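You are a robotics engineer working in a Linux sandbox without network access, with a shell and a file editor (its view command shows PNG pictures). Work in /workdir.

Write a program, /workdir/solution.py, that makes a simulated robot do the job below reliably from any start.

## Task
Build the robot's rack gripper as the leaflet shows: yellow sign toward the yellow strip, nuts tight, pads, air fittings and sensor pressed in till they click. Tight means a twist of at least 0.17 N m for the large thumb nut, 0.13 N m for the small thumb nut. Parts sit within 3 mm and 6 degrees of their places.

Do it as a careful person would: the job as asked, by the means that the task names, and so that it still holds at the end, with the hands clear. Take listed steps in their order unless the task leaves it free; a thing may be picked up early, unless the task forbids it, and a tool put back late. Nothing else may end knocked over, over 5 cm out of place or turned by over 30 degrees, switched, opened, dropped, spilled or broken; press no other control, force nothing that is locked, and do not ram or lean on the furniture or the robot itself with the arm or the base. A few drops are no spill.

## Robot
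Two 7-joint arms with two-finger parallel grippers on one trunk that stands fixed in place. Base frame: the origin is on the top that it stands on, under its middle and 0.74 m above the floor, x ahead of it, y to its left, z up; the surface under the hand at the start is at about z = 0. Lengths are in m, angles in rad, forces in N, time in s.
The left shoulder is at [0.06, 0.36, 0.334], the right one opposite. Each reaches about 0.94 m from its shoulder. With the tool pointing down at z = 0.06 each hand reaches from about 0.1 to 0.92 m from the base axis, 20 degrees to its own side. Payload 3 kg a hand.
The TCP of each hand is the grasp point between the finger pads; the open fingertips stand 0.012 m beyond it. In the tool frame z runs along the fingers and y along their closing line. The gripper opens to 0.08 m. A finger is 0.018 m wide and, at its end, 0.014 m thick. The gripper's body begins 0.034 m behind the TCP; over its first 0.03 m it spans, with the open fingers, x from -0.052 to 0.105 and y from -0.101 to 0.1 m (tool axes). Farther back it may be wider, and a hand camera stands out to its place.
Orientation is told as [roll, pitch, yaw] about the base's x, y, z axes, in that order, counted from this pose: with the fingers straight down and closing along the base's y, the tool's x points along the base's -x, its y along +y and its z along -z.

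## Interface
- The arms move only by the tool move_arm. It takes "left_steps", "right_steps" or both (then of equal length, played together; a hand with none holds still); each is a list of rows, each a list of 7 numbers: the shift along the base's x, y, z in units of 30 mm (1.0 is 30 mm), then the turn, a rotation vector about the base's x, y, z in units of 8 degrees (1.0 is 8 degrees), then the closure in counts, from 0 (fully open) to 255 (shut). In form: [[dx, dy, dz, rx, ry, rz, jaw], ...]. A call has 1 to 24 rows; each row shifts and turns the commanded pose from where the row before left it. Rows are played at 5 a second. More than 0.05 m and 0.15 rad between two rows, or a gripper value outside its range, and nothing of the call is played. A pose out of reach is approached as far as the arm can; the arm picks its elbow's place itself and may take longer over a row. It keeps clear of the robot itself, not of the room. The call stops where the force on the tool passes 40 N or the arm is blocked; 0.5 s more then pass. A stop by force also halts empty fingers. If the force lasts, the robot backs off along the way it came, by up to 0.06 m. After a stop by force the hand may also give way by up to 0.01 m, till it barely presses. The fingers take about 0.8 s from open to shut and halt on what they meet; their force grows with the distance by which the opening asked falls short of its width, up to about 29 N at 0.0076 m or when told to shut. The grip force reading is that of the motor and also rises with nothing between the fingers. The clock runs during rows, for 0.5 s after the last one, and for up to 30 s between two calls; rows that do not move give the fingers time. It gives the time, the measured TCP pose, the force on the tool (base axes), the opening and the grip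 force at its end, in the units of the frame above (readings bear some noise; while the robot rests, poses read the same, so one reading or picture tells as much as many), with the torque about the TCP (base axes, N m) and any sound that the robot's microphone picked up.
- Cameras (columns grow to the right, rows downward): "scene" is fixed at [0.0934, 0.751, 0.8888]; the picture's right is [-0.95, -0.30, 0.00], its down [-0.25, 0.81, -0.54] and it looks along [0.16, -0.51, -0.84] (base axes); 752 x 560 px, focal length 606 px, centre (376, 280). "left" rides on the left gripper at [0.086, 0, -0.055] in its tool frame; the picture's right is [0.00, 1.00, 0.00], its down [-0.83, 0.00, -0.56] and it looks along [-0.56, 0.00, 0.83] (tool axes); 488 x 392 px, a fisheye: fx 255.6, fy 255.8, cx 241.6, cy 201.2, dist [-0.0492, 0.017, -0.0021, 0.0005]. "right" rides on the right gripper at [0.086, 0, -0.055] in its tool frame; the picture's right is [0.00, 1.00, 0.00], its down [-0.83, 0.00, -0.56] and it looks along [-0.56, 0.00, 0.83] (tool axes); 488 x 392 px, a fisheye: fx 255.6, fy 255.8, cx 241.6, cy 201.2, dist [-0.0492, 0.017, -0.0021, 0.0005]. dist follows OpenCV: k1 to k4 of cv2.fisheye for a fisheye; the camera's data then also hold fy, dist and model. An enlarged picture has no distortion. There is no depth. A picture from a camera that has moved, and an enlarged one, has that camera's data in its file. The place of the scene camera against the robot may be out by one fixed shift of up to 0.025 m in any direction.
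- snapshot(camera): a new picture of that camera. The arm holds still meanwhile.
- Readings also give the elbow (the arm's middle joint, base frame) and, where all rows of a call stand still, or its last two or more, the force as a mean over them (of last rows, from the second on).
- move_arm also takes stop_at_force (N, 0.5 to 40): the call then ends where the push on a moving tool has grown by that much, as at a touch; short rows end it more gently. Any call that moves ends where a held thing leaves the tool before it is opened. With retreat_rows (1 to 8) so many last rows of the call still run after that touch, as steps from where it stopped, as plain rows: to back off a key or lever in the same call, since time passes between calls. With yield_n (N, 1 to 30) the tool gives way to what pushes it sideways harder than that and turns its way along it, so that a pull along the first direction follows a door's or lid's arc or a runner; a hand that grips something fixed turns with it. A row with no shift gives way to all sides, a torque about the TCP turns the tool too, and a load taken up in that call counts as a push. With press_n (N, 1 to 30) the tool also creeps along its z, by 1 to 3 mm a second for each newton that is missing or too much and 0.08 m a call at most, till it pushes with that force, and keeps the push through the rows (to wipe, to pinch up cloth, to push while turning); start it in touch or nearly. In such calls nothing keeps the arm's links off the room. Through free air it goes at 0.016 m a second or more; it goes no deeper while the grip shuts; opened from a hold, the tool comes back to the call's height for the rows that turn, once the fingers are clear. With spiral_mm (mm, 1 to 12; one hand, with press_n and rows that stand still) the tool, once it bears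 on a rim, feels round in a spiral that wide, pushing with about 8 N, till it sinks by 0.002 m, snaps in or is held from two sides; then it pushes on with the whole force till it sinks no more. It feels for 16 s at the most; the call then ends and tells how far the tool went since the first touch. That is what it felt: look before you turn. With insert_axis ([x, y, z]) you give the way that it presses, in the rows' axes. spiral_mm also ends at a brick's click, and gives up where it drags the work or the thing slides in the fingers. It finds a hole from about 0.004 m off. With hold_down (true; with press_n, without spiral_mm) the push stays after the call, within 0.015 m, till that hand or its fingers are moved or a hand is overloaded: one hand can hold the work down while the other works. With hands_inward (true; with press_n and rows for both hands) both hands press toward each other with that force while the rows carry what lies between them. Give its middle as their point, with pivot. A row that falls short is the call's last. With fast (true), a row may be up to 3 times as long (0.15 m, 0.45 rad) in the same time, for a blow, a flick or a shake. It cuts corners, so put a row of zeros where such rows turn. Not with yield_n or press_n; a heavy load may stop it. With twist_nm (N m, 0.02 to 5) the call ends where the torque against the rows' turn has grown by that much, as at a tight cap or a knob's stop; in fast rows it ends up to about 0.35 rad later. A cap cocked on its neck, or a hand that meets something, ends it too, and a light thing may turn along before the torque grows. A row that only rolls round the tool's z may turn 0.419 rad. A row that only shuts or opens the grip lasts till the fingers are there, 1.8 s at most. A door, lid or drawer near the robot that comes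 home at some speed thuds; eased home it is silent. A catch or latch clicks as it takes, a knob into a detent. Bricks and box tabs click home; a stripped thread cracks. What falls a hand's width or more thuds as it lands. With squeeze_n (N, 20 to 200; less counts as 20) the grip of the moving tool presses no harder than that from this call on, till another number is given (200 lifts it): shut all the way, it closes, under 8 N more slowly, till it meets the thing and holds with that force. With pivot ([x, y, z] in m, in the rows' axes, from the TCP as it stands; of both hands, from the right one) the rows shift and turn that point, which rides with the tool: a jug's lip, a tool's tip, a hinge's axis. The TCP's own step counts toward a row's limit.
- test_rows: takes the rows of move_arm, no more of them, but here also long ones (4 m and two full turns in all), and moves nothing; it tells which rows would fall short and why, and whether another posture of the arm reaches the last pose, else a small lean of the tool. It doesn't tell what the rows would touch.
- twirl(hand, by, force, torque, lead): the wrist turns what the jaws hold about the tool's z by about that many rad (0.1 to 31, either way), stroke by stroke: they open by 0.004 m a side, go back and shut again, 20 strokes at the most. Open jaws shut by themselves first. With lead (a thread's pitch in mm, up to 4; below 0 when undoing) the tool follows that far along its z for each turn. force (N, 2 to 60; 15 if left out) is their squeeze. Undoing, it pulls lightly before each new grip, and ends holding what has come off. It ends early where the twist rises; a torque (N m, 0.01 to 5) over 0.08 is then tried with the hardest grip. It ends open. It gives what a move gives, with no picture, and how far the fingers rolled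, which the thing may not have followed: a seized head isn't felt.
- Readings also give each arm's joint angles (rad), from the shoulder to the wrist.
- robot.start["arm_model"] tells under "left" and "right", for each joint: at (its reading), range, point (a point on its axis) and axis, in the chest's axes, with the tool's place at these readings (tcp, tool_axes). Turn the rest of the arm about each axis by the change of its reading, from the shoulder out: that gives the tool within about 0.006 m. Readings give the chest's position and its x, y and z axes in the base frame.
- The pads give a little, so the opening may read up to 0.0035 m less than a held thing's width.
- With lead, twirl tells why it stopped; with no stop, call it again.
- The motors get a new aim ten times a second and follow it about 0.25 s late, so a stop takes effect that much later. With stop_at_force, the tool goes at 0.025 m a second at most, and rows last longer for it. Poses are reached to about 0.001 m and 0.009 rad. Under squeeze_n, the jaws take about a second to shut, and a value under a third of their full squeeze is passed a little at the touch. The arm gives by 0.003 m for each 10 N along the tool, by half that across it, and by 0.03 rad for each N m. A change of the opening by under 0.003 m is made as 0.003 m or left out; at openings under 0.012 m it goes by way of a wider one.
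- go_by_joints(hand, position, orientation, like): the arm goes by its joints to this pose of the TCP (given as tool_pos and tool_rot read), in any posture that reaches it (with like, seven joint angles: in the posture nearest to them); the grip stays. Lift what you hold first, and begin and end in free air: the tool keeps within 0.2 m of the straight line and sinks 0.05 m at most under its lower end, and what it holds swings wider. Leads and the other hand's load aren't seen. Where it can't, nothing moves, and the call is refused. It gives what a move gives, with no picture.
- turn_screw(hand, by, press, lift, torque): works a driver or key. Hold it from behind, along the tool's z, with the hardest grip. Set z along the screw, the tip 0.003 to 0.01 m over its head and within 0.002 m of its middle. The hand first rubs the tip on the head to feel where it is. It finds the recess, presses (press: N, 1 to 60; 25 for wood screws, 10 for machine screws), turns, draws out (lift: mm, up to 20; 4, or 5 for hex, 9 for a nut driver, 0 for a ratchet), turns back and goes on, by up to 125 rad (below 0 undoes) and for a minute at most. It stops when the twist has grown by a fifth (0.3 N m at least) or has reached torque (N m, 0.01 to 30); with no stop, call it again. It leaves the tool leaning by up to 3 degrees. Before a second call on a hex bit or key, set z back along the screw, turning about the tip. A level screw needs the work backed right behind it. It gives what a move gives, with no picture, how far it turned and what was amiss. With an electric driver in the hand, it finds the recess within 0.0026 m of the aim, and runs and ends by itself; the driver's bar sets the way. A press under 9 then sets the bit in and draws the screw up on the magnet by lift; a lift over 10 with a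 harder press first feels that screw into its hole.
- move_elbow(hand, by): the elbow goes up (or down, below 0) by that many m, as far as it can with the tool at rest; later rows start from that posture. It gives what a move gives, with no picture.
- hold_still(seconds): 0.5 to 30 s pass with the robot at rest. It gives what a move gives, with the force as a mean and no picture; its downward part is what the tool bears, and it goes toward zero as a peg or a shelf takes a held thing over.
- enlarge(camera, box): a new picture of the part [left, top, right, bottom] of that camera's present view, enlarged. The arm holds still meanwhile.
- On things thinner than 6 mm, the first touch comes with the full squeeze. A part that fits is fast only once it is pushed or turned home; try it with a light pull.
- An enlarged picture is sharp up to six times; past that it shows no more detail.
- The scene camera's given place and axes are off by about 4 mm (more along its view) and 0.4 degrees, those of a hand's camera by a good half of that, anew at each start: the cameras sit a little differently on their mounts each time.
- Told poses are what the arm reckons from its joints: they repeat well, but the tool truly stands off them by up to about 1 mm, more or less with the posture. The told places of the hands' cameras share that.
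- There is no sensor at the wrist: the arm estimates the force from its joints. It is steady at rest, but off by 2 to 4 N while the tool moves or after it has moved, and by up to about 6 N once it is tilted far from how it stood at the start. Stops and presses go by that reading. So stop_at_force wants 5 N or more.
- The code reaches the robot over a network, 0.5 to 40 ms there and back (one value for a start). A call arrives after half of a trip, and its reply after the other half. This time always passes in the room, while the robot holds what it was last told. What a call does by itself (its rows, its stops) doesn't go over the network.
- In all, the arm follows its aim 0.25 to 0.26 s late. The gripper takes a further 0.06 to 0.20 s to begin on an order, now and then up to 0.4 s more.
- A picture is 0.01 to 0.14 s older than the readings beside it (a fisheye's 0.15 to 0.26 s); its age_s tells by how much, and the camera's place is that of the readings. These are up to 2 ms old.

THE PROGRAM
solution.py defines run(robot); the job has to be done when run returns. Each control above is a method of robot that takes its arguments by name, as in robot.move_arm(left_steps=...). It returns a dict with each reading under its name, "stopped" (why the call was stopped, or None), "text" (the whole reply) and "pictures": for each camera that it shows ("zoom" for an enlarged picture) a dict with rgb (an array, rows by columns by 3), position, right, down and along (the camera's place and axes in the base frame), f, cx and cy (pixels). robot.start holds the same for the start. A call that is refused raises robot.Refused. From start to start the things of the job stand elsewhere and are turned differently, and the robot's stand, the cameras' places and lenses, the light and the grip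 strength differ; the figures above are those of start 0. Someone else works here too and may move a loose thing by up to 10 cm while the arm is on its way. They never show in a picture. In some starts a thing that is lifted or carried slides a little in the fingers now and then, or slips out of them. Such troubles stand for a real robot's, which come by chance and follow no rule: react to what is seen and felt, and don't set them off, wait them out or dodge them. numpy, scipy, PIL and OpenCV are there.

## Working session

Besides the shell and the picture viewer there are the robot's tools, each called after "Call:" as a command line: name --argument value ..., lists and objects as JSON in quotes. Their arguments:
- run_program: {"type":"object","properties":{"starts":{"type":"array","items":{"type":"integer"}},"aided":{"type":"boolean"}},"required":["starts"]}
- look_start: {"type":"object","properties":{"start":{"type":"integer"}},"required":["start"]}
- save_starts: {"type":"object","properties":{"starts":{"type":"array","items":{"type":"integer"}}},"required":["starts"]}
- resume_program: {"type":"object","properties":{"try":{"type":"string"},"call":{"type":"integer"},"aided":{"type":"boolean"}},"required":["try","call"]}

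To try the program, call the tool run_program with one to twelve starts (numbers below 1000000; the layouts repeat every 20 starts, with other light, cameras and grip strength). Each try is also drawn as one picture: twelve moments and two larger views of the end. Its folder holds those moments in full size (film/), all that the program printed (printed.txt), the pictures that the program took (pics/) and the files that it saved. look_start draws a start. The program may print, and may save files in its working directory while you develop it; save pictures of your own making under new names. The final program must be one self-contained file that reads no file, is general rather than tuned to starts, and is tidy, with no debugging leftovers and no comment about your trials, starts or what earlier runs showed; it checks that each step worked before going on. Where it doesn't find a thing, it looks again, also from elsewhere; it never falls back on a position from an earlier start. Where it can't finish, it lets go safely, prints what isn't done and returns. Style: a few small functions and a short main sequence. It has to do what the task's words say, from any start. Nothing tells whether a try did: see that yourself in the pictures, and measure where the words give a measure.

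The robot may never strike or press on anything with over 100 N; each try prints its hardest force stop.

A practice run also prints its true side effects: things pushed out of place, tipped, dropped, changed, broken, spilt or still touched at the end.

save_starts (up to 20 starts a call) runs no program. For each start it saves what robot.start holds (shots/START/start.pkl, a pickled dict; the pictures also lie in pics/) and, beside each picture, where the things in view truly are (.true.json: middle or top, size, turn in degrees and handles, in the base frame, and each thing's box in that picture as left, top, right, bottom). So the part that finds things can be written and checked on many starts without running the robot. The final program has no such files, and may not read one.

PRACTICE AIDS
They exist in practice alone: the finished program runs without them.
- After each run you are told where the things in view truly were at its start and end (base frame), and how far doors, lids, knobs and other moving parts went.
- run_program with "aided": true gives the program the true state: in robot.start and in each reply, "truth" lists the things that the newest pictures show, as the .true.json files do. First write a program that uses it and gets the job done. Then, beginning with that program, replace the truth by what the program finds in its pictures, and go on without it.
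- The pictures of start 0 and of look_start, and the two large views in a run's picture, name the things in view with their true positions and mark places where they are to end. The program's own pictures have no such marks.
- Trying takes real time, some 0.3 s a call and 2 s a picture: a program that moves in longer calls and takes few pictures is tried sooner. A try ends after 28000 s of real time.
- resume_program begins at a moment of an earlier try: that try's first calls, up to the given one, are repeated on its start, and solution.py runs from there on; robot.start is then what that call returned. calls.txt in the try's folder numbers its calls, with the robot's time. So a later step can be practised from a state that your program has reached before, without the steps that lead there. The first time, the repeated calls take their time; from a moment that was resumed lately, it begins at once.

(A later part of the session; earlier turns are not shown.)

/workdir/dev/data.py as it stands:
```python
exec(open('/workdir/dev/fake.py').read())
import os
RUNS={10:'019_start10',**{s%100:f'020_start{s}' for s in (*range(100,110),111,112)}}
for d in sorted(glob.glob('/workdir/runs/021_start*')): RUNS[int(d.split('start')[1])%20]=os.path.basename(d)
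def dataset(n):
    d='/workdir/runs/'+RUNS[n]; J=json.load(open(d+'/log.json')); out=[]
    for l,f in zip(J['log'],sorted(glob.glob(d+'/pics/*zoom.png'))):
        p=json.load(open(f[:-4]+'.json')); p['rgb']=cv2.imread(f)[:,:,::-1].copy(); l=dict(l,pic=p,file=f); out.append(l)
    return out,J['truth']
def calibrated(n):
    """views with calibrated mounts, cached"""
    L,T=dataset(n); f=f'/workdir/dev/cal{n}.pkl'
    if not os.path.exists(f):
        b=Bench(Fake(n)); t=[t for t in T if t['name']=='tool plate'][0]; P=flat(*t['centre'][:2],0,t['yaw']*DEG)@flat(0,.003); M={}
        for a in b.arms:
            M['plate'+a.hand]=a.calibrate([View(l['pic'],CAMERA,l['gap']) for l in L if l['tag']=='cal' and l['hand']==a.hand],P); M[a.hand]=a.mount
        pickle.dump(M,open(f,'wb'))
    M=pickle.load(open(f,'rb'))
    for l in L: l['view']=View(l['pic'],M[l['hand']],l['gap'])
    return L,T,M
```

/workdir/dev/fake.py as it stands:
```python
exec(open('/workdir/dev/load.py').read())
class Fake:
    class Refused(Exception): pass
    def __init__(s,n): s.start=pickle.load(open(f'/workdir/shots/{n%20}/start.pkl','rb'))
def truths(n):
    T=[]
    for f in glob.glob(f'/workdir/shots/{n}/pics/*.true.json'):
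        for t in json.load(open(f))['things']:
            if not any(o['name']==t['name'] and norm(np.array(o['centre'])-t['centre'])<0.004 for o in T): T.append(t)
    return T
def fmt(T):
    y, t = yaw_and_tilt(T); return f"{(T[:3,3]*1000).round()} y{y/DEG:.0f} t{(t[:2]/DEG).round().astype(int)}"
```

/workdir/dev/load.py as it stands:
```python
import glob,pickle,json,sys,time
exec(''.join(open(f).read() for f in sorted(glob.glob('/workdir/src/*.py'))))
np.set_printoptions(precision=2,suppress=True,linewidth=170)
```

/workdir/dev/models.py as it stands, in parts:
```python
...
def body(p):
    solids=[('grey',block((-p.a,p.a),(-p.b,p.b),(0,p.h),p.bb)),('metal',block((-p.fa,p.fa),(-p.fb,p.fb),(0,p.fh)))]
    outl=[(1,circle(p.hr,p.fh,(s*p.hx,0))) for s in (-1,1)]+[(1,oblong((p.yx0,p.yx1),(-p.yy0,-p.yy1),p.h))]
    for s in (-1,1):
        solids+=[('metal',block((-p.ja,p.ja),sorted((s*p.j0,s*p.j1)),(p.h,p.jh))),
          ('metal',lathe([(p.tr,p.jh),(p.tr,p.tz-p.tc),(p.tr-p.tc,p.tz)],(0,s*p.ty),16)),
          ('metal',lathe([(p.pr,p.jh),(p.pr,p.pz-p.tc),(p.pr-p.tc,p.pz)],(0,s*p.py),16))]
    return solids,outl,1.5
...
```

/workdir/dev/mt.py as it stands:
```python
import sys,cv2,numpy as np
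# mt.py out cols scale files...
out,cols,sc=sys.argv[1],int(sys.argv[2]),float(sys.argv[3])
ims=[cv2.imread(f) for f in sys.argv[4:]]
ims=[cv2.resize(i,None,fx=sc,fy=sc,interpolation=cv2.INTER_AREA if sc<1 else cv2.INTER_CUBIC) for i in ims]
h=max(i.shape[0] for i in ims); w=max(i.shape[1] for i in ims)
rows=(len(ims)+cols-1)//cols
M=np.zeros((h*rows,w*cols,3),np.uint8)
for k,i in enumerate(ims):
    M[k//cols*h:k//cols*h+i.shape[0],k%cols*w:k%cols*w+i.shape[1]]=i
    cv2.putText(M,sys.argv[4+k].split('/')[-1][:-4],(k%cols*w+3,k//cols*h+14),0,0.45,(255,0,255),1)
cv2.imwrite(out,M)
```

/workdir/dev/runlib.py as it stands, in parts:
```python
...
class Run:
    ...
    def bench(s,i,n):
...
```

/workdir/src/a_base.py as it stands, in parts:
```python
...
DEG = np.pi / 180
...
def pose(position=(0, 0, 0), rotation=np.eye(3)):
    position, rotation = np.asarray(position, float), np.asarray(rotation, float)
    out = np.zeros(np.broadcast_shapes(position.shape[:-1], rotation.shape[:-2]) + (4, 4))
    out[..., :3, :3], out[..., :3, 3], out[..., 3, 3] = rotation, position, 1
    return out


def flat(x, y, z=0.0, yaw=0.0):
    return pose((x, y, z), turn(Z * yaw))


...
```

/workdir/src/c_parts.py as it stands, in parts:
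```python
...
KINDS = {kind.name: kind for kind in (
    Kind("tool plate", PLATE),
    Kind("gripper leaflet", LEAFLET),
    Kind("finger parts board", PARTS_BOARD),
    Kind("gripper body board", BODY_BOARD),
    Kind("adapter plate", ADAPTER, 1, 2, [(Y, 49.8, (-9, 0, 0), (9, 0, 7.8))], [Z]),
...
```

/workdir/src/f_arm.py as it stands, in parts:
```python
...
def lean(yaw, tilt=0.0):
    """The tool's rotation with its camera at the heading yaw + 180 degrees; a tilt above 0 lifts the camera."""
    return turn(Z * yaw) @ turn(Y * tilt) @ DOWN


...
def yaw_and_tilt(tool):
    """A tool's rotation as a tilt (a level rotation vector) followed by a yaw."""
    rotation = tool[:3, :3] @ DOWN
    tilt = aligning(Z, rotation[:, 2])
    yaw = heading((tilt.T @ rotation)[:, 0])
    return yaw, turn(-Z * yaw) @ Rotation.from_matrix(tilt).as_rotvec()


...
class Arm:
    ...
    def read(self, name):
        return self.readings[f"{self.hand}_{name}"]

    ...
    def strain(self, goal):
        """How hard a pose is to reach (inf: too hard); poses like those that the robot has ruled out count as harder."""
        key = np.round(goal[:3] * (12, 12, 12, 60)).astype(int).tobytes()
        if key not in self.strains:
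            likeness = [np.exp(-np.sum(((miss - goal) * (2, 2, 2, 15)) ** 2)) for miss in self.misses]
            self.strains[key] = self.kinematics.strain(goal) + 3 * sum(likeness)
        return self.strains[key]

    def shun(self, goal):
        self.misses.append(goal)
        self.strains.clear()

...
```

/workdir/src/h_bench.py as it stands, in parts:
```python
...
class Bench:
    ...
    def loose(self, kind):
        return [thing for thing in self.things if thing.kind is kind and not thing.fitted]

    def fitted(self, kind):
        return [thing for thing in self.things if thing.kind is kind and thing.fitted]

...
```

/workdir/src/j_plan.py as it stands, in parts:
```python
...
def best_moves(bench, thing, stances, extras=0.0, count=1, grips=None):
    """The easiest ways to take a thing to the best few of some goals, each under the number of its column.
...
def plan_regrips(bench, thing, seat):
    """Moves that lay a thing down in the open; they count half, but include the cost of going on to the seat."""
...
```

```bash
cd /workdir; grep -n "####" runs/027_start14/trace.txt | tail -22; grep -E "next_move|recognise" runs/027_start14/trace.txt | cut -c1-260; cat src/e_vision.py
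```

```text
281:#### fasten rack sensor rss 556 wall 822
312:#### fasten adapter plate rss 556 wall 861
345:#### fasten gripper body rss 556 wall 908
383:#### fasten large thumb nut rss 712 wall 986
615:#### fasten large thumb nut rss 712 wall 1263
983:#### fasten gripper finger rss 712 wall 1632
1017:#### fasten gripper finger rss 712 wall 1711
1051:#### fasten small thumb nut rss 712 wall 1787
1277:#### fasten small thumb nut rss 712 wall 2118
1294:#### recover Trouble('no grip is found for the small thumb nut') rss 712 wall 2176
1299:#### fasten small thumb nut rss 712 wall 2179
1314:#### recover Trouble('no grip is found for the small thumb nut') rss 712 wall 2249
1319:#### fasten small thumb nut rss 712 wall 2252
1335:#### recover Trouble('no grip is found for the small thumb nut') rss 712 wall 2319
1340:#### fasten small thumb nut rss 712 wall 2321
1355:#### recover Trouble('no grip is found for the small thumb nut') rss 712 wall 2389
1360:#### fasten small thumb nut rss 712 wall 2392
1376:#### recover Trouble('no grip is found for the small thumb nut') rss 712 wall 2463
1381:#### fasten small thumb nut rss 712 wall 2466
1396:#### recover Trouble('no grip is found for the small thumb nut') rss 712 wall 2541
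1401:#### fasten small thumb nut rss 712 wall 2544
1418:#### recover Trouble('no grip is found for the small thumb nut') rss 712 wall 2617
== recognise cpu 12.4 gripper finger [ 330.2 -126.4   33.7] tilt0 true[ 0.8 -0.6  1.3] tilt0 | gripper finger [ 304.4 -169.6   33.7] tilt0 true[ 0.6 -0.4  1.3] tilt0 | large thumb nut [ 276.4 -133.4   19.5] tilt0 true[ 0.6 -0.6  0.5] tilt0
== recognise cpu 6.2 small thumb nut [ 264.1 -257.3   18.5] tilt2 true[-0.1 -0.7  0.5] tilt0
== recognise cpu 6.6 large thumb nut [139.9 -14.4   9. ] tilt1 true[ 0.1 -0.6 -0. ] tilt0
== recognise cpu 6.9 small thumb nut [ 164.7 -275.3    8.8] tilt89 true[ 0.3 -0.7  0.2] tilt90
== recognise cpu 14.0 finger pad [ 356.  -270.2   17.2] tilt90 true[ 0.  -0.8  0.8] tilt90 | rack sensor [ 394.2 -249.3   42.3] tilt0 true[-0.2 -0.7  0.7] tilt0
== recognise cpu 22.3 red air fitting [331.  -63.6   6.5] tilt91 true[ 0.  -0.4  0.5] tilt91
== recognise cpu 11.8 finger pad [ 427.2 -301.    10.8] tilt49 true[-0.2 -1.   0.2] tilt52
== recognise cpu 12.7 green air fitting [ 350.1 -204.9   17.5] tilt92 true[-0.1 -1.1  0.5] tilt92
== next_move cpu 3.0 red air fitting left cost 3.47 w35/41 pick [329.9 -60.1  18.8] y-70 t[-1 22] place [513.9 343.5  17.6] y-30 t[0 5]
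== next_move cpu 1.7 red air fitting left cost 1.68 w13/29 pick [524.3 347.5  15.7] y60 t[ 0 45] place [376.2  94.5  51.1] y145 t[  0 -45]
== next_move cpu 3.0 green air fitting left cost 2.94 w13/23 pick [ 350.1 -206.1   25.6] y-67 t[ 3 -3] place [540.4 340.7  15. ] y60 t[ 0 -5]
== recognise cpu 0.2 
== recognise cpu 5.4 green air fitting [514.8 233.7   6.8] tilt92 true[ 0.2 -0.7  0.2] tilt92
== next_move cpu 1.7 green air fitting left cost 2.56 w35/51 pick [514.2 233.8  15.3] y-44 t[ 2 -3] place [460.  320.   15.4] y90 t[0 0]
== next_move cpu 1.4 green air fitting left cost 1.73 w13/29 pick [468.7 320.   15.7] y-0 t[ 0 45] place [284.3 111.9  51.5] y-155 t[  0 -45]
== next_move cpu 1.1 rack sensor left cost 0.11 w13/29 pick [ 394.3 -249.3   64.3] y13 t[0 0] place [360.8   6.2  74.8] y-80 t[0 0]
== next_move cpu 0.7 adapter plate left cost 1.09 w50/66 pick [364.6 307.8  31.8] y-83 t[0 0] place [319.6  57.8  37.7] y-5 t[0 0]
366 next_move>reaches>reaches>can_follow TEST 11 right hand would fall short: row 10, 11 (row 10: the arm would meet the other arm; short by 0.025 m and 0.0 rad; no clear posture reaches the last pose from here; it does with the tool turned by [-0.175, 0.175, 
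367 next_move>reaches>reaches>can_follow TEST 14 right hand would fall short: row 13, 14 (row 13: the arm would meet the other arm; short by 0.025 m and 0.105 rad; no clear posture reaches the last pose from here; it does with the tool turned by [-0.157, 0.175
== next_move cpu 13.4 gripper body right cost 2.02 w44/60 pick [222.4 300.   44. ] y132 t[  0 -20] place [317.6  40.6  65.2] y85 t[  0 -20]
== next_move cpu 2.7 large thumb nut right cost 0.10 w24/40 pick [140.1 -14.1  15.5] y-131 t[ 0 -6] place [261.2  62.   52.8] y25 t[ 0 -5]
587 1051s next_move>reaches>use>unwind l go_by_joints {'position': [0.45098850321496353, 0.5824978046906113, 0.41400000000000003], 'orientation': [0, 0, 0.5174456302846522], 'like': [-0.5174456302846522, 0.47979, 0.0747, 1.5968, -0.03962, 1.06675, 0.56863]} [4
== next_move cpu 1.5 large thumb nut left cost 0.37 w24/40 pick [ 276.4 -133.4   29.5] y-44 t[0 0] place [376.4  51.6  57.4] y25 t[0 0]
== next_move cpu 0.2 gripper finger left cost 0.01 w6/22 pick [ 312.4 -135.6   46.7] y117 t[0 0] place [314.6   2.  108.9] y175 t[0 0]
909 1404s next_move>reaches>use>unwind l go_by_joints {'position': [0.4600499775977151, 0.15403597830473587, 0.41400000000000003], 'orientation': [0, 0, -0.4751542372104772], 'like': [0.4751542372104772, 0.47979, 0.0747, 1.5968, -0.03962, 1.06675, 0.56863]} [4
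== next_move cpu 0.2 gripper finger left cost 0.18 w6/22 pick [ 324.4 -170.    46.6] y-90 t[0 5] place [325.3 112.3 108.5] y-5 t[0 5]
== next_move cpu 1.2 small thumb nut left cost 0.28 w19/35 pick [ 264.7 -256.9   27. ] y-155 t[ 1 -8] place [318.5  37.1  96.2] y115 t[  0 -10]
1118 1687s next_move>reaches>use>unwind l go_by_joints {'position': [0.4657108762089775, 0.16543269490605395, 0.41400000000000003], 'orientation': [0, 0, -0.44687505459354704], 'like': [0.44687505459354704, 0.47979, 0.0747, 1.5968, -0.03962, 1.06675, 0.56863]}
1119 next_move>reaches>reaches>can_follow TEST 7 left hand would fall short: row 7 (row 7: the arm would meet the robot's body; short by 0.074 m and 0.0 rad; no clear posture reaches the last pose from here; it does with the tool turned by [-0.227, -0.017, 0.1
1120 next_move>reaches>reaches>can_follow TEST 9 left hand would fall short: row 5, 6, 7, 8, 9 (row 5: the arm would meet the robot's body; short by 0.038 m and 0.227 rad; no clear posture reaches the last pose from here; it does with the tool turned by [-0.22
1121 next_move>reaches>reaches>can_follow TEST 5 left hand would fall short: row 5 (row 5: the arm would meet the robot's body; short by 0.037 m and 0.0 rad; no clear posture reaches the last pose from here; it does with the tool turned by [-0.157, 0.175, 0.12
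1122 next_move>reaches>reaches>can_follow TEST 13 left hand would fall short: row 11, 12, 13 (row 11: joint 2, 7 at its end (1 is at the shoulder); short by 0.027 m and 0.244 rad; no clear posture reaches the last pose from here; it does with the tool turned b
1123 next_move>reaches>reaches>can_follow TEST 7 left hand would fall short: row 6, 7 (row 6: the arm would meet the other arm; short by 0.009 m and 0.035 rad; no clear posture reaches the last pose from here; it does with the tool turned by [-0.192, 0.175, 0.
1124 next_move>reaches>reaches>can_follow TEST 9 left hand would fall short: row 5, 6, 7, 8, 9 (row 5: the arm would meet the robot's body; short by 0.028 m and 0.175 rad; no clear posture reaches the last pose from here; it does with the tool turned by [-0.19
1127 next_move>reaches>reaches>can_follow TEST 9 right hand would fall short: row 6, 7, 8, 9 (row 6: the arm would meet the robot's body; short by 0.063 m and 0.506 rad; no clear posture reaches the last pose from here; it does with the tool turned by [-0.244,
1128 next_move>reaches>reaches>can_follow TEST 8 right hand would fall short: row 6, 7, 8 (row 6: joint 4, 7 at its end (1 is at the shoulder); short by 0.022 m and 0.105 rad; no clear posture reaches the last pose from here; it does with the tool turned by [-
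1129 next_move>reaches>reaches>can_follow TEST 8 right hand would fall short: row 7, 8 (row 7: the arm would meet the robot's body; short by 0.005 m and 0.017 rad; no clear posture reaches the last pose from here; it does with the tool turned by [-0.157, 0.175
1130 next_move>reaches>reaches>can_follow TEST 12 right hand would fall short: row 5, 6, 7, 8, 9, 10, 11, 12 (row 5: the arm would meet the robot's body; short by 0.014 m and 0.122 rad; no clear posture reaches the last pose from here; it does with the tool tu
1133 next_move>reaches>reaches>can_follow TEST 11 left hand would fall short: row 11 (row 11: the arm would meet the robot's body; short by 0.078 m and 0.0 rad; no clear posture reaches the last pose from here; it does with the tool turned by [-0.192, 0.175, 0
1134 next_move>reaches>reaches>can_follow TEST 13 left hand would fall short: row 5, 6, 7, 8, 9, 10, 11, 12, 13 (row 5: joint 2, 7 at its end (1 is at the shoulder); short by 0.011 m and 0.052 rad; no clear posture reaches the last pose from here; it does with
1139 next_move>reaches>reaches>can_follow TEST 11 left hand would fall short: row 11 (row 11: the arm would meet the robot's body; short by 0.138 m and 0.0 rad; no clear posture reaches the last pose from here; it does with the tool turned by [-0.157, 0.175, 0
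1140 next_move>reaches>reaches>can_follow TEST 13 left hand would fall short: row 5, 6, 7, 8, 9, 10, 11, 12, 13 (row 5: joint 2, 7 at its end (1 is at the shoulder); short by 0.011 m and 0.052 rad; no clear posture reaches the last pose from here; it does with
1141 next_move>reaches>reaches>can_follow TEST 11 left hand would fall short: row 10, 11 (row 10: the arm would meet the robot's body; short by 0.01 m and 0.017 rad; no clear posture reaches the last pose from here; it does with the tool turned by [-0.227, -0.
1142 next_move>reaches>reaches>can_follow TEST 11 left hand would fall short: row 7, 8, 9, 10, 11 (row 7: joint 2, 7 at its end (1 is at the shoulder); short by 0.07 m and 0.14 rad; no clear posture reaches the last pose from here; it does with the tool turned
1143 next_move>reaches>reaches>can_follow TEST 11 left hand would fall short: row 10, 11 (row 10: the arm would meet the other arm; short by 0.013 m and 0.035 rad; no clear posture reaches the last pose from here; it does with the tool turned by [-0.192, 0.175
1144 next_move>reaches>reaches>can_follow TEST 11 left hand would fall short: row 7, 8, 9, 10, 11 (row 7: joint 2, 7 at its end (1 is at the shoulder); short by 0.06 m and 0.122 rad; no clear posture reaches the last pose from here; it does with the tool turne
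1147 next_move>reaches>reaches>can_follow TEST 9 right hand would fall short: row 6, 7, 8, 9 (row 6: the arm would meet the robot's body; short by 0.063 m and 0.506 rad; no clear posture reaches the last pose from here; it does with the tool turned by [-0.244,
1148 next_move>reaches>reaches>can_follow TEST 8 right hand would fall short: row 6, 7, 8 (row 6: joint 4, 7 at its end (1 is at the shoulder); short by 0.023 m and 0.105 rad; no clear posture reaches the last pose from here; it does with the tool turned by [-
1149 next_move>reaches>reaches>can_follow TEST 8 right hand would fall short: row 8 (row 8: the arm would meet the robot's body; short by 0.139 m and 0.0 rad; no clear posture reaches the last pose from here; it does with the tool turned by [-0.157, 0.175, 0.1
1150 next_move>reaches>reaches>can_follow TEST 12 right hand would fall short: row 5, 6, 7, 8, 9, 10, 11, 12 (row 5: the arm would meet the robot's body; short by 0.013 m and 0.122 rad; no clear posture reaches the last pose from here; it does with the tool tu
1153 next_move>reaches>reaches>can_follow TEST 11 left hand would fall short: row 11 (row 11: the arm would meet the robot's body; short by 0.078 m and 0.0 rad; no clear posture reaches the last pose from here; it does with the tool turned by [-0.192, 0.175, 0
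1154 next_move>reaches>reaches>can_follow TEST 13 left hand would fall short: row 5, 6, 7, 8, 9, 10, 11, 12, 13 (row 5: joint 2, 7 at its end (1 is at the shoulder); short by 0.011 m and 0.052 rad; no clear posture reaches the last pose from here; it does with
1159 next_move>reaches>reaches>can_follow TEST 11 left hand would fall short: row 11 (row 11: the arm would meet the robot's body; short by 0.136 m and 0.0 rad; another posture of the arm reaches the last pose)
1160 next_move>reaches>reaches>can_follow TEST 11 left hand would fall short: row 7, 8, 9, 10, 11 (row 7: joint 2, 7 at its end (1 is at the shoulder); short by 0.054 m and 0.105 rad; another posture of the arm reaches the last pose)
1161 next_move>reaches>reaches>can_follow TEST 11 left hand would fall short: row 11 (row 11: the arm would meet the robot's body; short by 0.138 m and 0.0 rad; no clear posture reaches the last pose from here; it does with the tool turned by [-0.157, 0.175, 0
1162 next_move>reaches>reaches>can_follow TEST 13 left hand would fall short: row 5, 6, 7, 8, 9, 10, 11, 12, 13 (row 5: joint 2, 7 at its end (1 is at the shoulder); short by 0.011 m and 0.052 rad; no clear posture reaches the last pose from here; it does with
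1165 next_move>reaches>reaches>can_follow TEST 9 right hand would fall short: row 7, 8, 9 (row 7: the arm would meet the robot's body; short by 0.055 m and 0.454 rad; no clear posture reaches the last pose from here; it does with the tool turned by [-0.192, 0.
1166 next_move>reaches>reaches>can_follow TEST 8 right hand would fall short: row 4, 5, 6, 7, 8 (row 4: the arm would meet the robot's body; short by 0.007 m and 0.035 rad; no clear posture reaches the last pose from here; it does with the tool turned by [-0.1
1167 next_move>reaches>reaches>can_follow TEST 8 right hand would fall short: row 6, 7, 8 (row 6: the arm would meet the robot's body; short by 0.02 m and 0.035 rad; no clear posture reaches the last pose from here; it does with the tool turned by [-0.506, 0.0
1168 next_move>reaches>reaches>can_follow TEST 12 right hand would fall short: row 6, 7, 8, 9, 10, 11, 12 (row 6: joint 2, 7 at its end (1 is at the shoulder); short by 0.048 m and 0.454 rad; no clear posture reaches the last pose from here; it does with the t
1171 next_move>reaches>reaches>can_follow TEST 11 left hand would fall short: row 10, 11 (row 10: the arm would meet the other arm; short by 0.013 m and 0.035 rad; no clear posture reaches the last pose from here; it does with the tool turned by [-0.192, 0.175
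1172 next_move>reaches>reaches>can_follow TEST 11 left hand would fall short: row 7, 8, 9, 10, 11 (row 7: joint 2, 7 at its end (1 is at the shoulder); short by 0.06 m and 0.122 rad; no clear posture reaches the last pose from here; it does with the tool turne
1175 next_move>reaches>reaches>can_follow TEST 9 right hand would fall short: row 6, 7, 8, 9 (row 6: the arm would meet the robot's body; short by 0.063 m and 0.506 rad; no clear posture reaches the last pose from here; it does with the tool turned by [-0.244,
1176 next_move>reaches>reaches>can_follow TEST 8 right hand would fall short: row 6, 7, 8 (row 6: joint 4, 7 at its end (1 is at the shoulder); short by 0.024 m and 0.122 rad; no clear posture reaches the last pose from here; it does with the tool turned by [-
1181 next_move>reaches>reaches>can_follow TEST 8 right hand would fall short: row 8 (row 8: the arm would meet the robot's body; short by 0.138 m and 0.0 rad; no clear posture reaches the last pose from here; it does with the tool turned by [-0.157, 0.175, 0.1
< truncated lines 88-123 >
...ure reaches the last pose from here; it does with the tool turned by [-0.244,
1246 next_move>reaches>reaches>can_follow TEST 8 right hand would fall short: row 6, 7, 8 (row 6: joint 4, 7 at its end (1 is at the shoulder); short by 0.023 m and 0.105 rad; no clear posture reaches the last pose from here; it does with the tool turned by [-
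1249 next_move>reaches>reaches>can_follow TEST 11 left hand would fall short: row 10, 11 (row 10: the arm would meet the other arm; short by 0.012 m and 0.035 rad; no clear posture reaches the last pose from here; it does with the tool turned by [-0.192, 0.175
1250 next_move>reaches>reaches>can_follow TEST 11 left hand would fall short: row 7, 8, 9, 10, 11 (row 7: joint 2, 7 at its end (1 is at the shoulder); short by 0.061 m and 0.122 rad; no clear posture reaches the last pose from here; it does with the tool turn
1251 next_move>reaches>reaches>can_follow TEST 11 left hand would fall short: row 11 (row 11: the arm would meet the robot's body; short by 0.078 m and 0.0 rad; no clear posture reaches the last pose from here; it does with the tool turned by [-0.192, 0.175, 0
1252 next_move>reaches>reaches>can_follow TEST 13 left hand would fall short: row 5, 6, 7, 8, 9, 10, 11, 12, 13 (row 5: joint 2, 7 at its end (1 is at the shoulder); short by 0.011 m and 0.052 rad; no clear posture reaches the last pose from here; it does with
1255 next_move>reaches>reaches>can_follow TEST 8 right hand would fall short: row 8 (row 8: the arm would meet the robot's body; short by 0.105 m and 0.0 rad; no clear posture reaches the last pose from here; it does with the tool turned by [-0.157, 0.175, 0.1
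1256 next_move>reaches>reaches>can_follow TEST 12 right hand would fall short: row 5, 6, 7, 8, 9, 10, 11, 12 (row 5: the arm would meet the robot's body; short by 0.014 m and 0.122 rad; no clear posture reaches the last pose from here; it does with the tool tu
1257 next_move>reaches>reaches>can_follow TEST 8 right hand would fall short: row 6, 7, 8 (row 6: the arm would meet the robot's body; short by 0.018 m and 0.035 rad; no clear posture reaches the last pose from here; it does with the tool turned by [-0.506, 0.
1258 next_move>reaches>reaches>can_follow TEST 12 right hand would fall short: row 6, 7, 8, 9, 10, 11, 12 (row 6: joint 2, 7 at its end (1 is at the shoulder); short by 0.048 m and 0.454 rad; no clear posture reaches the last pose from here; it does with the t
1261 next_move>reaches>reaches>can_follow TEST 11 left hand would fall short: row 11 (row 11: the arm would meet the robot's body; short by 0.134 m and 0.0 rad; no clear posture reaches the last pose from here; it does with the tool turned by [-0.175, -0.017, 
1262 next_move>reaches>reaches>can_follow TEST 13 left hand would fall short: row 5, 6, 7, 8, 9, 10, 11, 12, 13 (row 5: joint 2, 7 at its end (1 is at the shoulder); short by 0.012 m and 0.052 rad; no clear posture reaches the last pose from here; it does with

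# ---------------------------------------------------------------- pictures

BORDER = 110
CAMERA_SLANT = 34.2 * DEG
CAMERA = pose((0.0855, 0, -0.0545), turn(Y * -CAMERA_SLANT) @ turn(Z * 90 * DEG))


class View:
    """An enlarged picture, the poses of its camera and tool, and the things known to stand in the way."""

    def __init__(self, picture, mount, gap):
        self.image = cv2.GaussianBlur(picture["rgb"].astype(np.float32), (0, 0), 0.7)
        self.focal, self.centre = picture["f"], np.array([picture["cx"], picture["cy"]])
        self.size = np.array(self.image.shape[1::-1])
        axes = Rotation.from_matrix(np.array([picture[axis] for axis in ("right", "down", "along")]).T).as_matrix()
        self.tool = pose(picture["position"], axes) @ inverse(CAMERA)
        self.camera, self.clue_maps = self.tool @ mount, {}
        jaws = [self.tool @ flat(0, side * gap / 2, 0, (1 - side) * 90 * DEG) for side in SIDES]
        self.screens = [(PALM, self.tool, MM)] + [(JAW, at, 0.5 * MM) for at in jaws]

    @property
    def eye(self):
        return self.camera[:3, 3]

    def behind(self, things):
        """The same view, with these things known to stand in the way."""
        view = copy(self)
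        view.screens = self.screens + [(thing.shape, thing.at, 0.5 * MM) for thing in things]
        return view

    def project(self, points):
        local = (points - self.eye) @ self.camera[:3, :3]
        depth = np.maximum(local[..., 2:], 1e-3)
        return self.centre + self.focal * local[..., :2] / depth, depth

    def rays(self, pixels):
        plane = (pixels - self.centre) / self.focal
        return np.concatenate([plane, np.ones_like(plane[..., :1])], -1) @ self.camera[:3, :3].T

    def on_level(self, pixels, z):
        rays = self.rays(pixels)
        return self.eye + rays * (z - self.eye[2]) / np.minimum(rays[..., 2:], -1e-3)

    def pixel_size(self, point):
        return float(self.project(point)[1][0]) / self.focal

    def frames(self, points, border=3):
        pixels = self.project(points)[0]
        return ((pixels > border) & (pixels < self.size - 1 - border)).all(-1)

    def sees(self, points):
        clear = self.frames(points)
        for shape, at, margin in self.screens:
            back = inverse(at)
            middle, rays = carry(at, shape.middle) - self.eye, unit(points - self.eye)
            near = clear & (norm(np.cross(rays, middle)) < shape.radius + 2 * MM)
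            if near.any():
                clear[near] = ~shape.hides(carry(back, points[near]), carry(back, self.eye), margin)
        return clear

    def colours(self, pixels):
        pixels = pixels.astype(np.float32)
        return cv2.remap(self.image, pixels[..., 0], pixels[..., 1], cv2.INTER_LINEAR, borderMode=cv2.BORDER_REPLICATE)

    @cached_property
    def tints(self):
        """How much each pixel is of each tint, from 0 to 1."""
        hue, saturation, value = cv2.split(cv2.cvtColor(self.image, cv2.COLOR_RGB2HSV))
        vivid = np.clip((saturation - 0.28) / 0.12, 0, 1) * np.clip((value - 12) / 12, 0, 1)
        maps = [vivid * np.clip(2.5 - 2 * abs((hue - middle + 180) % 360 - 180) / width, 0, 1) for middle, width in HUES.values()]
        return np.array(maps + [(1 - vivid) * np.clip(4.5 - 7 * value / np.percentile(value, 75), 0, 1)])

    @cached_property
    def edges(self):
        """The strength of the edge at each pixel, from 0 to 1, and the heading of its normal."""
        slopes = sum(factor * cv2.Sobel(self.image, -1, *order) for factor, order in ((1, (1, 0)), (1j, (0, 1)))) / 4
        contrast = norm(slopes) / (self.image.mean(-1) + 40)
        return contrast ** 2 / (contrast ** 2 + 0.12 ** 2), np.angle((slopes ** 2).sum(-1)) / 2

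    def clues(self, slack):
        """Maps that speak for (up to 100) or against (-100) each tint and an edge of each heading, within slack pixels."""
        if slack not in self.clue_maps:
            strength, angle = self.edges
            disc = cv2.getStructuringElement(cv2.MORPH_ELLIPSE, (2 * slack + 1,) * 2)
            maps = [cv2.dilate(strength * (np.cos(2 * angle - way * np.pi / 4) > 0.75), disc) for way in range(8)]
            maps = np.array([cv2.GaussianBlur(layer, (0, 0), 0.6 * slack) for layer in (*self.tints, *maps)])
            self.clue_maps[slack] = np.pad((200 * maps - 100).astype(np.int8), ((0, 0), (BORDER,) * 2, (BORDER,) * 2))
        return self.clue_maps[slack]

    def find_edges(self, points, tangents, reach):
        """Looks across each projected edge point: pixel normals, offsets of the edges found, and their strength."""
        pixels = self.project(points)[0]
        along = self.project(points + 1e-4 * tangents)[0] - pixels
        along = unit(along)
        normals = along[:, ::-1] * (1, -1)
        steps = np.arange(-int(reach) - 3, int(reach) + 4)
        lines = pixels[:, None] + steps[:, None] * normals[:, None]
        profile = sum(self.colours(lines + shift * along[:, None]) for shift in (-2, 0, 2)) / 3
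        slope = norm(profile[:, 2:] - profile[:, :-2])
        contrast = slope[:, 1:-1] / (profile[:, 2:-2].mean(-1) + 40)
        peak = (slope[:, 1:-1] >= slope[:, 2:]) & (slope[:, 1:-1] >= slope[:, :-2])
        strength = peak * contrast ** 2 / (contrast ** 2 + 0.09 ** 2)
        best = (strength * np.exp(-0.7 * (steps[2:-2] / reach) ** 2)).argmax(1)
        rows = np.arange(len(best))
        before, top, after = (slope[rows, best + k] for k in range(3))
        offset = steps[best + 2] + np.clip((after - before) / np.maximum(2 * (2 * top - before - after), 1e-6), -1, 1)
        return normals, offset, strength[rows, best]


def visible_edges(shape, at, view):
    if not view.frames(carry(at, shape.edge[::5])).any():
        return np.zeros((0, 3)), np.zeros((0, 3)), np.zeros(0)
    drawn = shape.edges_from(carry(inverse(at), view.eye))
    drawn = drawn[view.sees(carry(at, shape.edge[drawn]))]
    points, tangents = carry(at, shape.edge[drawn]), shape.tangent[drawn] @ at[:3, :3].T
    return points, tangents, shape.length[drawn] * norm(np.cross(tangents, unit(points - view.eye)))


def edge_equations(shape, at, view, reach, pivot):
    """Weighted equations for the small shift and turn about the pivot that lay the shape's edges on the picture's."""
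    points, tangents, lengths = visible_edges(shape, at, view)
    if not len(points):
        return np.zeros((0, 6)), np.zeros(0)
    pixel = view.pixel_size(carry(at, shape.middle))
    reach = np.clip(reach / pixel, 1.5, 40)
    normals, offset, strength = view.find_edges(points, tangents, reach)
    pixels, depth = view.project(points)
    slant = -dot(normals, pixels - view.centre)[:, None] / view.focal
    pull = (np.hstack([normals, slant]) * view.focal / depth) @ view.camera[:3, :3].T
    weight = np.sqrt(strength * lengths / (8 * MM) / (1 + (2.5 * offset / reach) ** 2) ** 2)
    weight = weight / np.hypot(0.4, 0.1 * MM / pixel)
    table = np.column_stack([pull, np.cross(points - pivot, pull), offset]) * weight[:, None]
    if shape.radius < SMALL:  # its size in the picture tells little of its distance
        growth = 0.015 * table[:, :3] @ (pivot - view.eye)
        table -= (1 - 1 / np.hypot(1, norm(growth))) * np.outer(unit(growth), unit(growth) @ table)
    return table[:, :6], table[:, 6]


def nudged(at, step, pivot):
    rotation = turn(step[3:])
    return pose(pivot + step[:3] - rotation @ pivot, rotation) @ at


def fit(shape, at, views, reach=3 * MM, doubt=None, rounds=9, start=None):
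    """Refines a pose. doubt: how far it may be off, along and about the base's axes, or that as an information matrix."""
    doubt = np.array((0.02,) * 3 + (0.5,) * 3 if doubt is None else doubt)
    prior = np.diag(doubt ** -2.0) if doubt.ndim == 1 else doubt
    expected, at = at, at if start is None else start
    for reach in np.geomspace(reach, 0.35 * MM, rounds):
        pivot = carry(at, shape.middle)
        rows, values = map(np.concatenate, zip(*[edge_equations(shape, at, view, reach, pivot) for view in views]))
        back = np.concatenate([carry(expected, shape.middle) - pivot, turn_between(at, expected)])
        at = nudged(at, np.linalg.solve(rows.T @ rows + prior, rows.T @ values + prior @ back), pivot)
    return at


def evidence(shape, at, view):
    """How much of a shape's edges and colours is in sight, and how much of that the picture bears out."""
    points, tangents, lengths = visible_edges(shape, at, view)
    if not len(points):
        return np.zeros(2)
    reach = max(1.5, 0.6 * MM / view.pixel_size(carry(at, shape.middle)))
    _, offset, strength = view.find_edges(points, tangents, reach)
    eye = carry(inverse(at), view.eye)
    skin = shape.tinted_from(eye)
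    skin = skin[view.sees(carry(at, shape.skin[skin]))]
    columns, rows = np.round(view.project(carry(at, shape.skin[skin]))[0]).astype(int).T
    weights = np.concatenate([lengths, 0.4 * shape.patch * dot(shape.normal[skin], unit(eye - shape.skin[skin]))])
    found = np.concatenate([strength * np.exp(-0.7 * (offset / reach) ** 2), view.tints[shape.tint[skin], rows, columns]])
    return np.array([weights.sum(), weights @ found])


def share_borne_out(shape, at, view):
    seen, found = evidence(shape, at, view)
    return found / max(seen, 1e-6)


def rough_scores(kind, stances, places, view):
    """How well the picture agrees with a thing in each stance (rows) at each of some near places (columns)."""
    middle = places.mean(0)
    directions = np.round(7 * unit(view.eye - middle) @ stances[:, :3, :3]).astype(int)
    directions, which = np.unique(directions, axis=0, return_inverse=True)
    sketches = np.array([kind.shape.sketch(tuple(direction)) for direction in directions])[which.ravel()]
    points = carry(stances, sketches[..., :3]) + middle
    pixels = view.project(points)[0]
    along = view.project(points + 1e-4 * sketches[..., 3:6] @ np.swapaxes(stances[:, :3, :3], 1, 2))[0] - pixels
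    layer = np.where(sketches[..., 6] < 0, len(TINTS) + np.round(heading(along) * 8 / np.pi + 4) % 8, sketches[..., 6])
    clues = view.clues(int(max(1, round(0.6 * kind.step / view.pixel_size(middle)))))
    strides, lift = (1, clues.shape[2]), Z * kind.shape.middle[2] * 0.7
    firsts = (layer * clues[0].size + (np.round(pixels).clip(-BORDER, view.size + BORDER) + BORDER) @ strides).astype(np.int32)
    shifts = (np.round(view.project(places + lift)[0] - view.project(middle + lift)[0]) @ strides).astype(np.int32)
    total = np.zeros((len(stances), len(places)), np.int16)
    for first in firsts.T:
        total += clues.take(first[:, None] + shifts, mode="clip")
    return total * sketches[:, :1, 7] / 100


def best_of(values, count):
    return np.argsort(-values, kind="stable")[:count]


def apart(kind, one, other):
    """How far a thing's points lie between two poses, at most."""
    probes = kind.shape.middle + 0.6 * kind.shape.radius * np.array([X / 2, Y / 2, Z, -Z] if kind.small else [X, -X, Y])
    return norm(carry(one @ kind.twins, probes) - carry(other, probes)).max(-1).min()


def guesses(kind, views, places, count):
    """The likeliest unlike poses of a thing whose foot is at one of the places."""
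    cells = np.floor(places[:, :2] / (14 * kind.step)) @ (1, 1000)
    found, chosen = [], []
    for cell in np.unique(cells):
        stances, near = kind.stances, places[cells == cell]
        scores = rough_scores(kind, stances, near, views[0])
        stances, near = stances[best_of(scores.max(1), 400)], near[best_of(scores.max(0), 150)]
        scores = sum(rough_scores(kind, stances, near, view) for view in views)
        found += [(scores[row].max(), shifted(stances[row], near[scores[row].argmax()])) for row in best_of(scores.max(1), 60)]
    for _, at in sorted(found, key=lambda guess: -guess[0]):
        if len(chosen) < count and all(apart(kind, at, other) > 2.2 * kind.step for other in chosen):
            chosen.append(at)
    return chosen
```

```bash
cd /workdir; cat dev/p1.py | head -40; cat > dev/g14.py <<'E'
exec(open('/workdir/dev/runlib.py').read())
r=Run('027_start14'); i=[k for k,s in enumerate(r.S) if s['step']=='recover'][-1]
b=r.bench(i,14)
for t in b.things: print(t.kind.name,t.fitted,(t.middle*1000).round(0))
kind=KINDS['small thumb nut']; body=b.fitted(KINDS['gripper body'])[0]; seat=body.at@flat(0,.02,.048)
nut=b.loose(kind)[0]; print(nut.at[:3,2])
def fmt(T):
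    y, t = yaw_and_tilt(T); return f"{(T[:3,3]*1000).round()} y{y/DEG:.0f} t{(t[:2]/DEG).round().astype(int)}"
for k in range(14):
    t0=time.time()
    moves=list(best_moves(b,nut,(seat@kind.twins)[None]).values()); n=len(moves)
    moves+=plan_regrips(b,nut,seat)
    m=min(moves,key=cost_of); print(n,len(moves),f"{m.cost:.2f}",m.arm.hand,fmt(nut.at@m.grip),fmt(m.goal@m.grip),round(time.time()-t0))
    m.arm.shun(nut.at@m.grip)
for arm in b.arms:
  print(arm.hand)
  for tilt in (-.8,-.4,0,.4,.8):
    print(tilt,' '.join(f"{arm.kinematics.strain(pose(nut.middle,lean(y*DEG,tilt))):4.1f}" for y in range(-180,180,20)))
E
OPENBLAS_NUM_THREADS=1 python3 dev/g14.py
```

```text
exec(open('/workdir/dev/data.py').read())
def draw(v,items,f=None):
    im=np.clip(v.image[:,:,::-1]*1.2,0,255).astype(np.uint8).copy()
    for shape,at in items:
        for p in v.project(visible_edges(shape,at,v)[0])[0]: cv2.circle(im,tuple(np.round(p*16).astype(int)),8,(255,0,255),-1,cv2.LINE_AA,4)
    if f: cv2.imwrite(f,im)
    return im
if __name__=='__main__':
  for n in map(int,sys.argv[1:]):
    L,T=dataset(n); V=[View(l['pic'],CAMERA,l['gap']) for l in L[:4]]
    for name,z,vs in (('tool plate',0,[1]),('finger parts board',0,[0,1]),('gripper body board',0,[3]),('adapter plate',.018,[3]),('gripper body',.011,[3]),('gripper leaflet',0,[2])):
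        k=KINDS[name]; t0=time.time(); res=[]
        for i in vs:
            v=V[i]; P=grid(np.arange(0.1,0.75,k.step),np.arange(-0.45,0.7,k.step),[z]); P=P[v.frames(P)]
            for s,at in guesses(k,[v],P,4):
                at=fit(k.shape,at,[v],1.2*k.step,(.02,.02,.001,.002,.002,.2)); e=evidence(k.shape,at,v); res.append((2*e[1]-e[0],e[1]/max(e[0],1e-9),s,at))
        res.sort(key=lambda r:-r[0]); t=[t for t in T if t['name']==name][0]; at=res[0][3]
        other=[r for r in res if apart(k,r[3],at)>0.02]
        print(n,f"{name:20s} {time.time()-t0:.1f}s d",((carry(at,k.shape.middle)-t['centre'])*1000).round(),round(wrap(heading(at[:,0])-t['yaw']*DEG)/DEG),np.array(res[0][:3]),np.array(other[0][:3]) if other else '')
def crop(v,shape,at,size=300,span=None):
    c=carry(at,shape.middle); px=v.project(c)[0]; half=(span or shape.radius*1.25)/v.pixel_size(c); k=size/2/half
    A=np.array([[k,0,size/2-k*px[0]],[0,k,size/2-k*px[1]]]); im=cv2.warpAffine(np.clip(v.image[:,:,::-1]*1.4,0,255).astype(np.uint8),A,(size,size),flags=cv2.INTER_CUBIC)
    P,Tn,_=visible_edges(shape,at,v)
    if len(P):
        reach=max(1.5,0.6*MM/v.pixel_size(c)); _,o,s=v.find_edges(P,Tn,reach); s=s*np.exp(-.7*(o/reach)**2)
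        for p,q in zip(v.project(P)[0]*k+A[:,2],s): cv2.circle(im,tuple(np.round(p*16).astype(int)),16,(255,int(255*q),int(255*(1-q))) ,-1,cv2.LINE_AA,4)
    return im
def sheet(ims,cols=6,f='pics/m.png'):
    ims=ims+[ims[0]*0]*(-len(ims)%cols); cv2.imwrite(f,np.vstack([np.hstack(ims[i:i+cols]) for i in range(0,len(ims),cols)]))
tool plate True [320.  54.  25.]
gripper finger True [317.  23.  95.]
gripper finger True [323.  92.  95.]
large thumb nut True [378.  52.  47.]
small thumb nut True [318.  37.  88.]
large thumb nut True [262.  62.  47.]
small thumb nut False [ 165. -275.    9.]
finger pad False [ 356. -270.   17.]
rack sensor True [362.   6.  53.]
red air fitting True [370. 100.  43.]
finger pad False [ 427. -301.   11.]
cloth False [441. 607.  72.]
adapter plate True [319.  57.  28.]
gripper body True [320.  57.  61.]
gripper leaflet False [613. -71. 132.]
finger parts board False [ 301. -190.   12.]
gripper body board False [294. 299.   9.]
wall False [848.   0. 450.]
green air fitting True [278. 108.  43.]
[-1.   -0.05  0.01]
0 12 2.94 left [ 161. -276.   17.] y-176 t[ -3 -26] [503. 262.  18.] y30 t[  0 -25] 6
0 13 3.43 left [ 164. -276.   18.] y4 t[ 3 41] [480. 359.  19.] y90 t[ 0 40] 4
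0 12 4.33 left [ 167. -276.   16.] y-177 t[ -3 -11] [478. 360.  17.] y-0 t[  0 -10] 5
0 13 4.23 right [ 165. -276.   17.] y-176 t[ -3 -21] [500. 260.  18.] y30 t[  0 -20] 4
0 12 4.83 right [ 164. -276.   18.] y4 t[ 3 41] [501. 260.  19.] y-150 t[ 0 40] 3
0 12 4.74 left [ 161. -273.   21.] y2 t[-13  16] [483. 362.  22.] y-150 t[ 0 15] 4
0 12 5.13 left [ 164. -276.   18.] y4 t[ 3 41] [480. 359.  19.] y90 t[ 0 40] 5
0 12 5.30 left [ 161. -276.   17.] y-176 t[ -3 -26] [503. 262.  18.] y30 t[  0 -25] 4
0 12 5.49 left [ 170. -273.   19.] y-177 t[12 -1] [475. 360.  20.] y-0 t[0 0] 4
0 13 5.73 right [ 165. -276.   17.] y-176 t[ -3 -21] [500. 260.  18.] y30 t[  0 -20] 4
0 12 6.33 right [ 164. -276.   18.] y4 t[ 3 41] [501. 260.  19.] y-150 t[ 0 40] 3
0 12 6.43 left [ 161. -273.   21.] y2 t[-13  16] [483. 362.  22.] y-150 t[ 0 15] 3
0 12 6.63 left [ 159. -273.   21.] y-180 t[ 13 -25] [505. 263.  22.] y30 t[  0 -25] 7
0 12 6.82 left [ 164. -276.   18.] y4 t[ 3 41] [480. 359.  19.] y90 t[ 0 40] 8
left
-0.8  0.4  0.3  0.4  0.5  inf  inf  5.5  5.4  6.2  7.2  8.7  9.7  8.4  inf  inf  inf  2.1  1.0
-0.4  1.9  1.6  1.5  1.6  1.9  2.4  3.1  3.8  5.3  7.3  8.4  7.3  6.3  5.4  4.6  3.8  3.0  2.4
0  3.9  3.9  3.9  3.9  3.9  3.9  3.9  3.9  3.9  3.9  4.3  5.3  4.1  3.9  3.9  3.9  3.9  3.9
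0.4  5.5  6.2  6.5  6.2  5.5  4.6  3.8  3.0  2.4  1.9  1.6  1.5  1.8  1.9  2.4  3.1  3.8  4.7
0.8  6.0  7.9  8.9  8.3  inf  inf  inf  2.1  1.0  0.4  0.3  0.4  0.5  inf  inf  5.5  3.3  4.4
right
-0.8  1.1  0.5  0.5  0.5  1.2  2.2  4.0  inf  6.6  inf  inf  inf  inf  inf  6.4  inf  3.8  2.1
-0.4  4.2  inf  inf  inf  4.2  4.5  inf  inf  inf  inf  inf  inf  inf  inf  inf  inf  5.9  4.4
0  inf  inf  inf  inf  inf  inf  inf  inf  inf  inf  inf  inf  inf  inf  inf  inf  inf  inf
0.4  inf  inf  inf  inf  inf  inf  inf  inf  4.6  5.3  inf  inf  inf  5.1  4.6  6.2  inf  inf
0.8  inf  inf  inf  inf  inf  6.8  inf  4.0  2.4  2.3  2.2  2.2  2.2  2.2  2.4  inf  inf  6.6
```

```bash
cd /workdir; for d in runs/02[0-7]_start*; do n=$(grep -c "slipped out of the hand" $d/printed.txt 2>/dev/null); [ "$n" != 0 ] && echo "$d $n: $(grep -E "REFUSED.*slipped" $d/trace.txt | sed -E 's/ move_arm REFUSED the / /; s/ slipped.*//; s/follomove//' | head -4 | tr '\n' ';')"; done; ls runs | grep -E "^02[0-7]" | tr '\n' ' '; cat dev/data.py | head -30; ls dev
```

```text
runs/022_start0 1: 566 fetch>set_down>travel>move large thumb nut;
runs/023_start0 1: 608 mount>fetch>take>move small thumb nut;
runs/024_start0 2: 1720 set_down>travel>follow>move small thumb nut;1815 take>_lift>lift>move small thumb nut;
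runs/024_start1 1: 259 line_up>travel>follow>move red air fitting;
runs/025_start12 4: 229 set_down>travel>follow>move green air fitting;1239 take>_lift>lift>move small thumb nut;1270 line_up>travel>follow>move small thumb nut;1333 set_down>travel>follow>move small thumb nut;
runs/025_start8 1: 175 set_down>travel>follow>move red air fitting;
runs/027_start0 1: 306 line_up>travel>follow>move adapter plate;
runs/027_start11 7: 290 line_up>travel>follow>move rack sensor;398 fetch>take>lift>move gripper body;675 line_up>travel>follow>move large thumb nut;703 line_up>travel>follow>move large thumb nut;
runs/027_start14 1: 219 set_down>travel>follow>move green air fitting;
020_start100 020_start101 020_start102 020_start103 020_start104 020_start105 020_start106 020_start107 020_start108 020_start109 020_start111 020_start112 021_start113 021_start114 021_start115 021_start116 021_start117 021_start118 021_start119 022_start0 023_start0 023_start1 023_start2 023_start3 024_start0 024_start1 024_start12 024_start13 024_start2 024_start3 024_start7 024_start9 025_start1 025_start12 025_start4 025_start5 025_start8 026_start2 026_start3 026_start6 026_start7 026_start9 027_start0 027_start10 027_start11 027_start13 027_start14 exec(open('/workdir/dev/fake.py').read())
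import os
RUNS={10:'019_start10',**{s%100:f'020_start{s}' for s in (*range(100,110),111,112)}}
for d in sorted(glob.glob('/workdir/runs/021_start*')): RUNS[int(d.split('start')[1])%20]=os.path.basename(d)
def dataset(n):
    d='/workdir/runs/'+RUNS[n]; J=json.load(open(d+'/log.json')); out=[]
    for l,f in zip(J['log'],sorted(glob.glob(d+'/pics/*zoom.png'))):
        p=json.load(open(f[:-4]+'.json')); p['rgb']=cv2.imread(f)[:,:,::-1].copy(); l=dict(l,pic=p,file=f); out.append(l)
    return out,J['truth']
def calibrated(n):
    """views with calibrated mounts, cached"""
    L,T=dataset(n); f=f'/workdir/dev/cal{n}.pkl'
    if not os.path.exists(f):
        b=Bench(Fake(n)); t=[t for t in T if t['name']=='tool plate'][0]; P=flat(*t['centre'][:2],0,t['yaw']*DEG)@flat(0,.003); M={}
        for a in b.arms:
            M['plate'+a.hand]=a.calibrate([View(l['pic'],CAMERA,l['gap']) for l in L if l['tag']=='cal' and l['hand']==a.hand],P); M[a.hand]=a.mount
        pickle.dump(M,open(f,'wb'))
    M=pickle.load(open(f,'rb'))
    for l in L: l['view']=View(l['pic'],M[l['hand']],l['gap'])
    return L,T,M
C4.pkl
a.png
all.sh
b.png
b0.pkl
b1.pkl
b10.pkl
b11.pkl
b12.pkl
b13.pkl
b14.pkl
b15.pkl
b16.pkl
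b17.pkl
b18.pkl
b19.pkl
b2.pkl
b3.pkl
b4.pkl
b5.pkl
b6.pkl
b7.pkl
b8.pkl
b9.pkl
bad.pkl
build.sh
bv.py
c.png
c1.py
cal0.pkl
cal1.pkl
cal10.pkl
cal11.pkl
cal12.pkl
cal13.pkl
cal14.pkl
cal15.pkl
cal16.pkl
cal17.pkl
cal18.pkl
cal19.pkl
cal2.pkl
cal3.pkl
cal4.pkl
cal5.pkl
cal6.pkl
cal7.pkl
cal8.pkl
cal9.pkl
const.py
ctx.sh
d1.py
d2.py
d3.py
data.py
dims.py
ed.py
fake.py
g14.py
lab.py
lab2.py
last.sh
lib0.py
lib1.py
load.py
m.py
mkb.py
mkb2.py
ml.py
models.py
mont0.png
mont12.png
mont16.png
mont4.png
mont8.png
mt.py
nuts.sh
nutx.py
p1.py
p2.py
p3.py
p4.py
p5.py
p6.py
p7.py
ps.py
puts.py
r1.py
r2.py
r3.py
r4.py
res0.pkl
res1.pkl
res10.pkl
res11.pkl
res12.pkl
res13.pkl
res14.pkl
res15.pkl
res16.pkl
res17.pkl
res18.pkl
res19.pkl
res2.pkl
res3.pkl
res4.pkl
res5.pkl
res6.pkl
res7.pkl
res8.pkl
res9.pkl
runlib.py
s1.py
src_023
st.py
st2.py
t1.py
t2.py
tk.py
trace.py
tri.py
tv.sh
w1.py
x1.py
x2.py
x3.py
x4.py
x5.py
x6.py
y1.py
y2.py
```

```bash
cd /workdir; cat dev/ed.py; cat dev/fake.py; cp -r src dev/src_027; python3 dev/mt.py pics/m.png 4 0.8 $(ls runs/027_start0/pics/*zoom.png | sort -V | sed -n '72,75p'); cat runs/027_start0/calls.txt | head -3
```

```text
def sub(p,a,b,n=1):
    p='/workdir/'+p; s=open(p).read(); assert a in s,(p,a); open(p,'w').write(s.replace(a,b,n))
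def redef(p,name,text):
    """replace a top-level def/class (or method, when indented text) by name"""
    import re
    p='/workdir/'+p; s=open(p).read(); ind=re.match(r' *',text.lstrip('\n')).group() if text.strip() else ''
    m=re.search(rf'^{ind}(def|class) {name}\b.*?(?=^\n*(?:{"|".join(" "*k for k in range(0,len(ind)+1,4))})\S|\Z)',s,re.S|re.M); assert m,(p,name)
    open(p,'w').write(s[:m.start()]+(text.strip('\n')+'\n' if text.strip() else '')+(s[m.end():] if text.strip() else s[m.end():].lstrip('\n')))
exec(open('/workdir/dev/load.py').read())
class Fake:
    class Refused(Exception): pass
    def __init__(s,n): s.start=pickle.load(open(f'/workdir/shots/{n%20}/start.pkl','rb'))
def truths(n):
    T=[]
    for f in glob.glob(f'/workdir/shots/{n}/pics/*.true.json'):
        for t in json.load(open(f))['things']:
            if not any(o['name']==t['name'] and norm(np.array(o['centre'])-t['centre'])<0.004 for o in T): T.append(t)
    return T
def fmt(T):
    y, t = yaw_and_tilt(T); return f"{(T[:3,3]*1000).round()} y{y/DEG:.0f} t{(t[:2]/DEG).round().astype(int)}"
1 0.1 s test_rows
2 4.7 s move_arm
3 4.7 s test_rows
```

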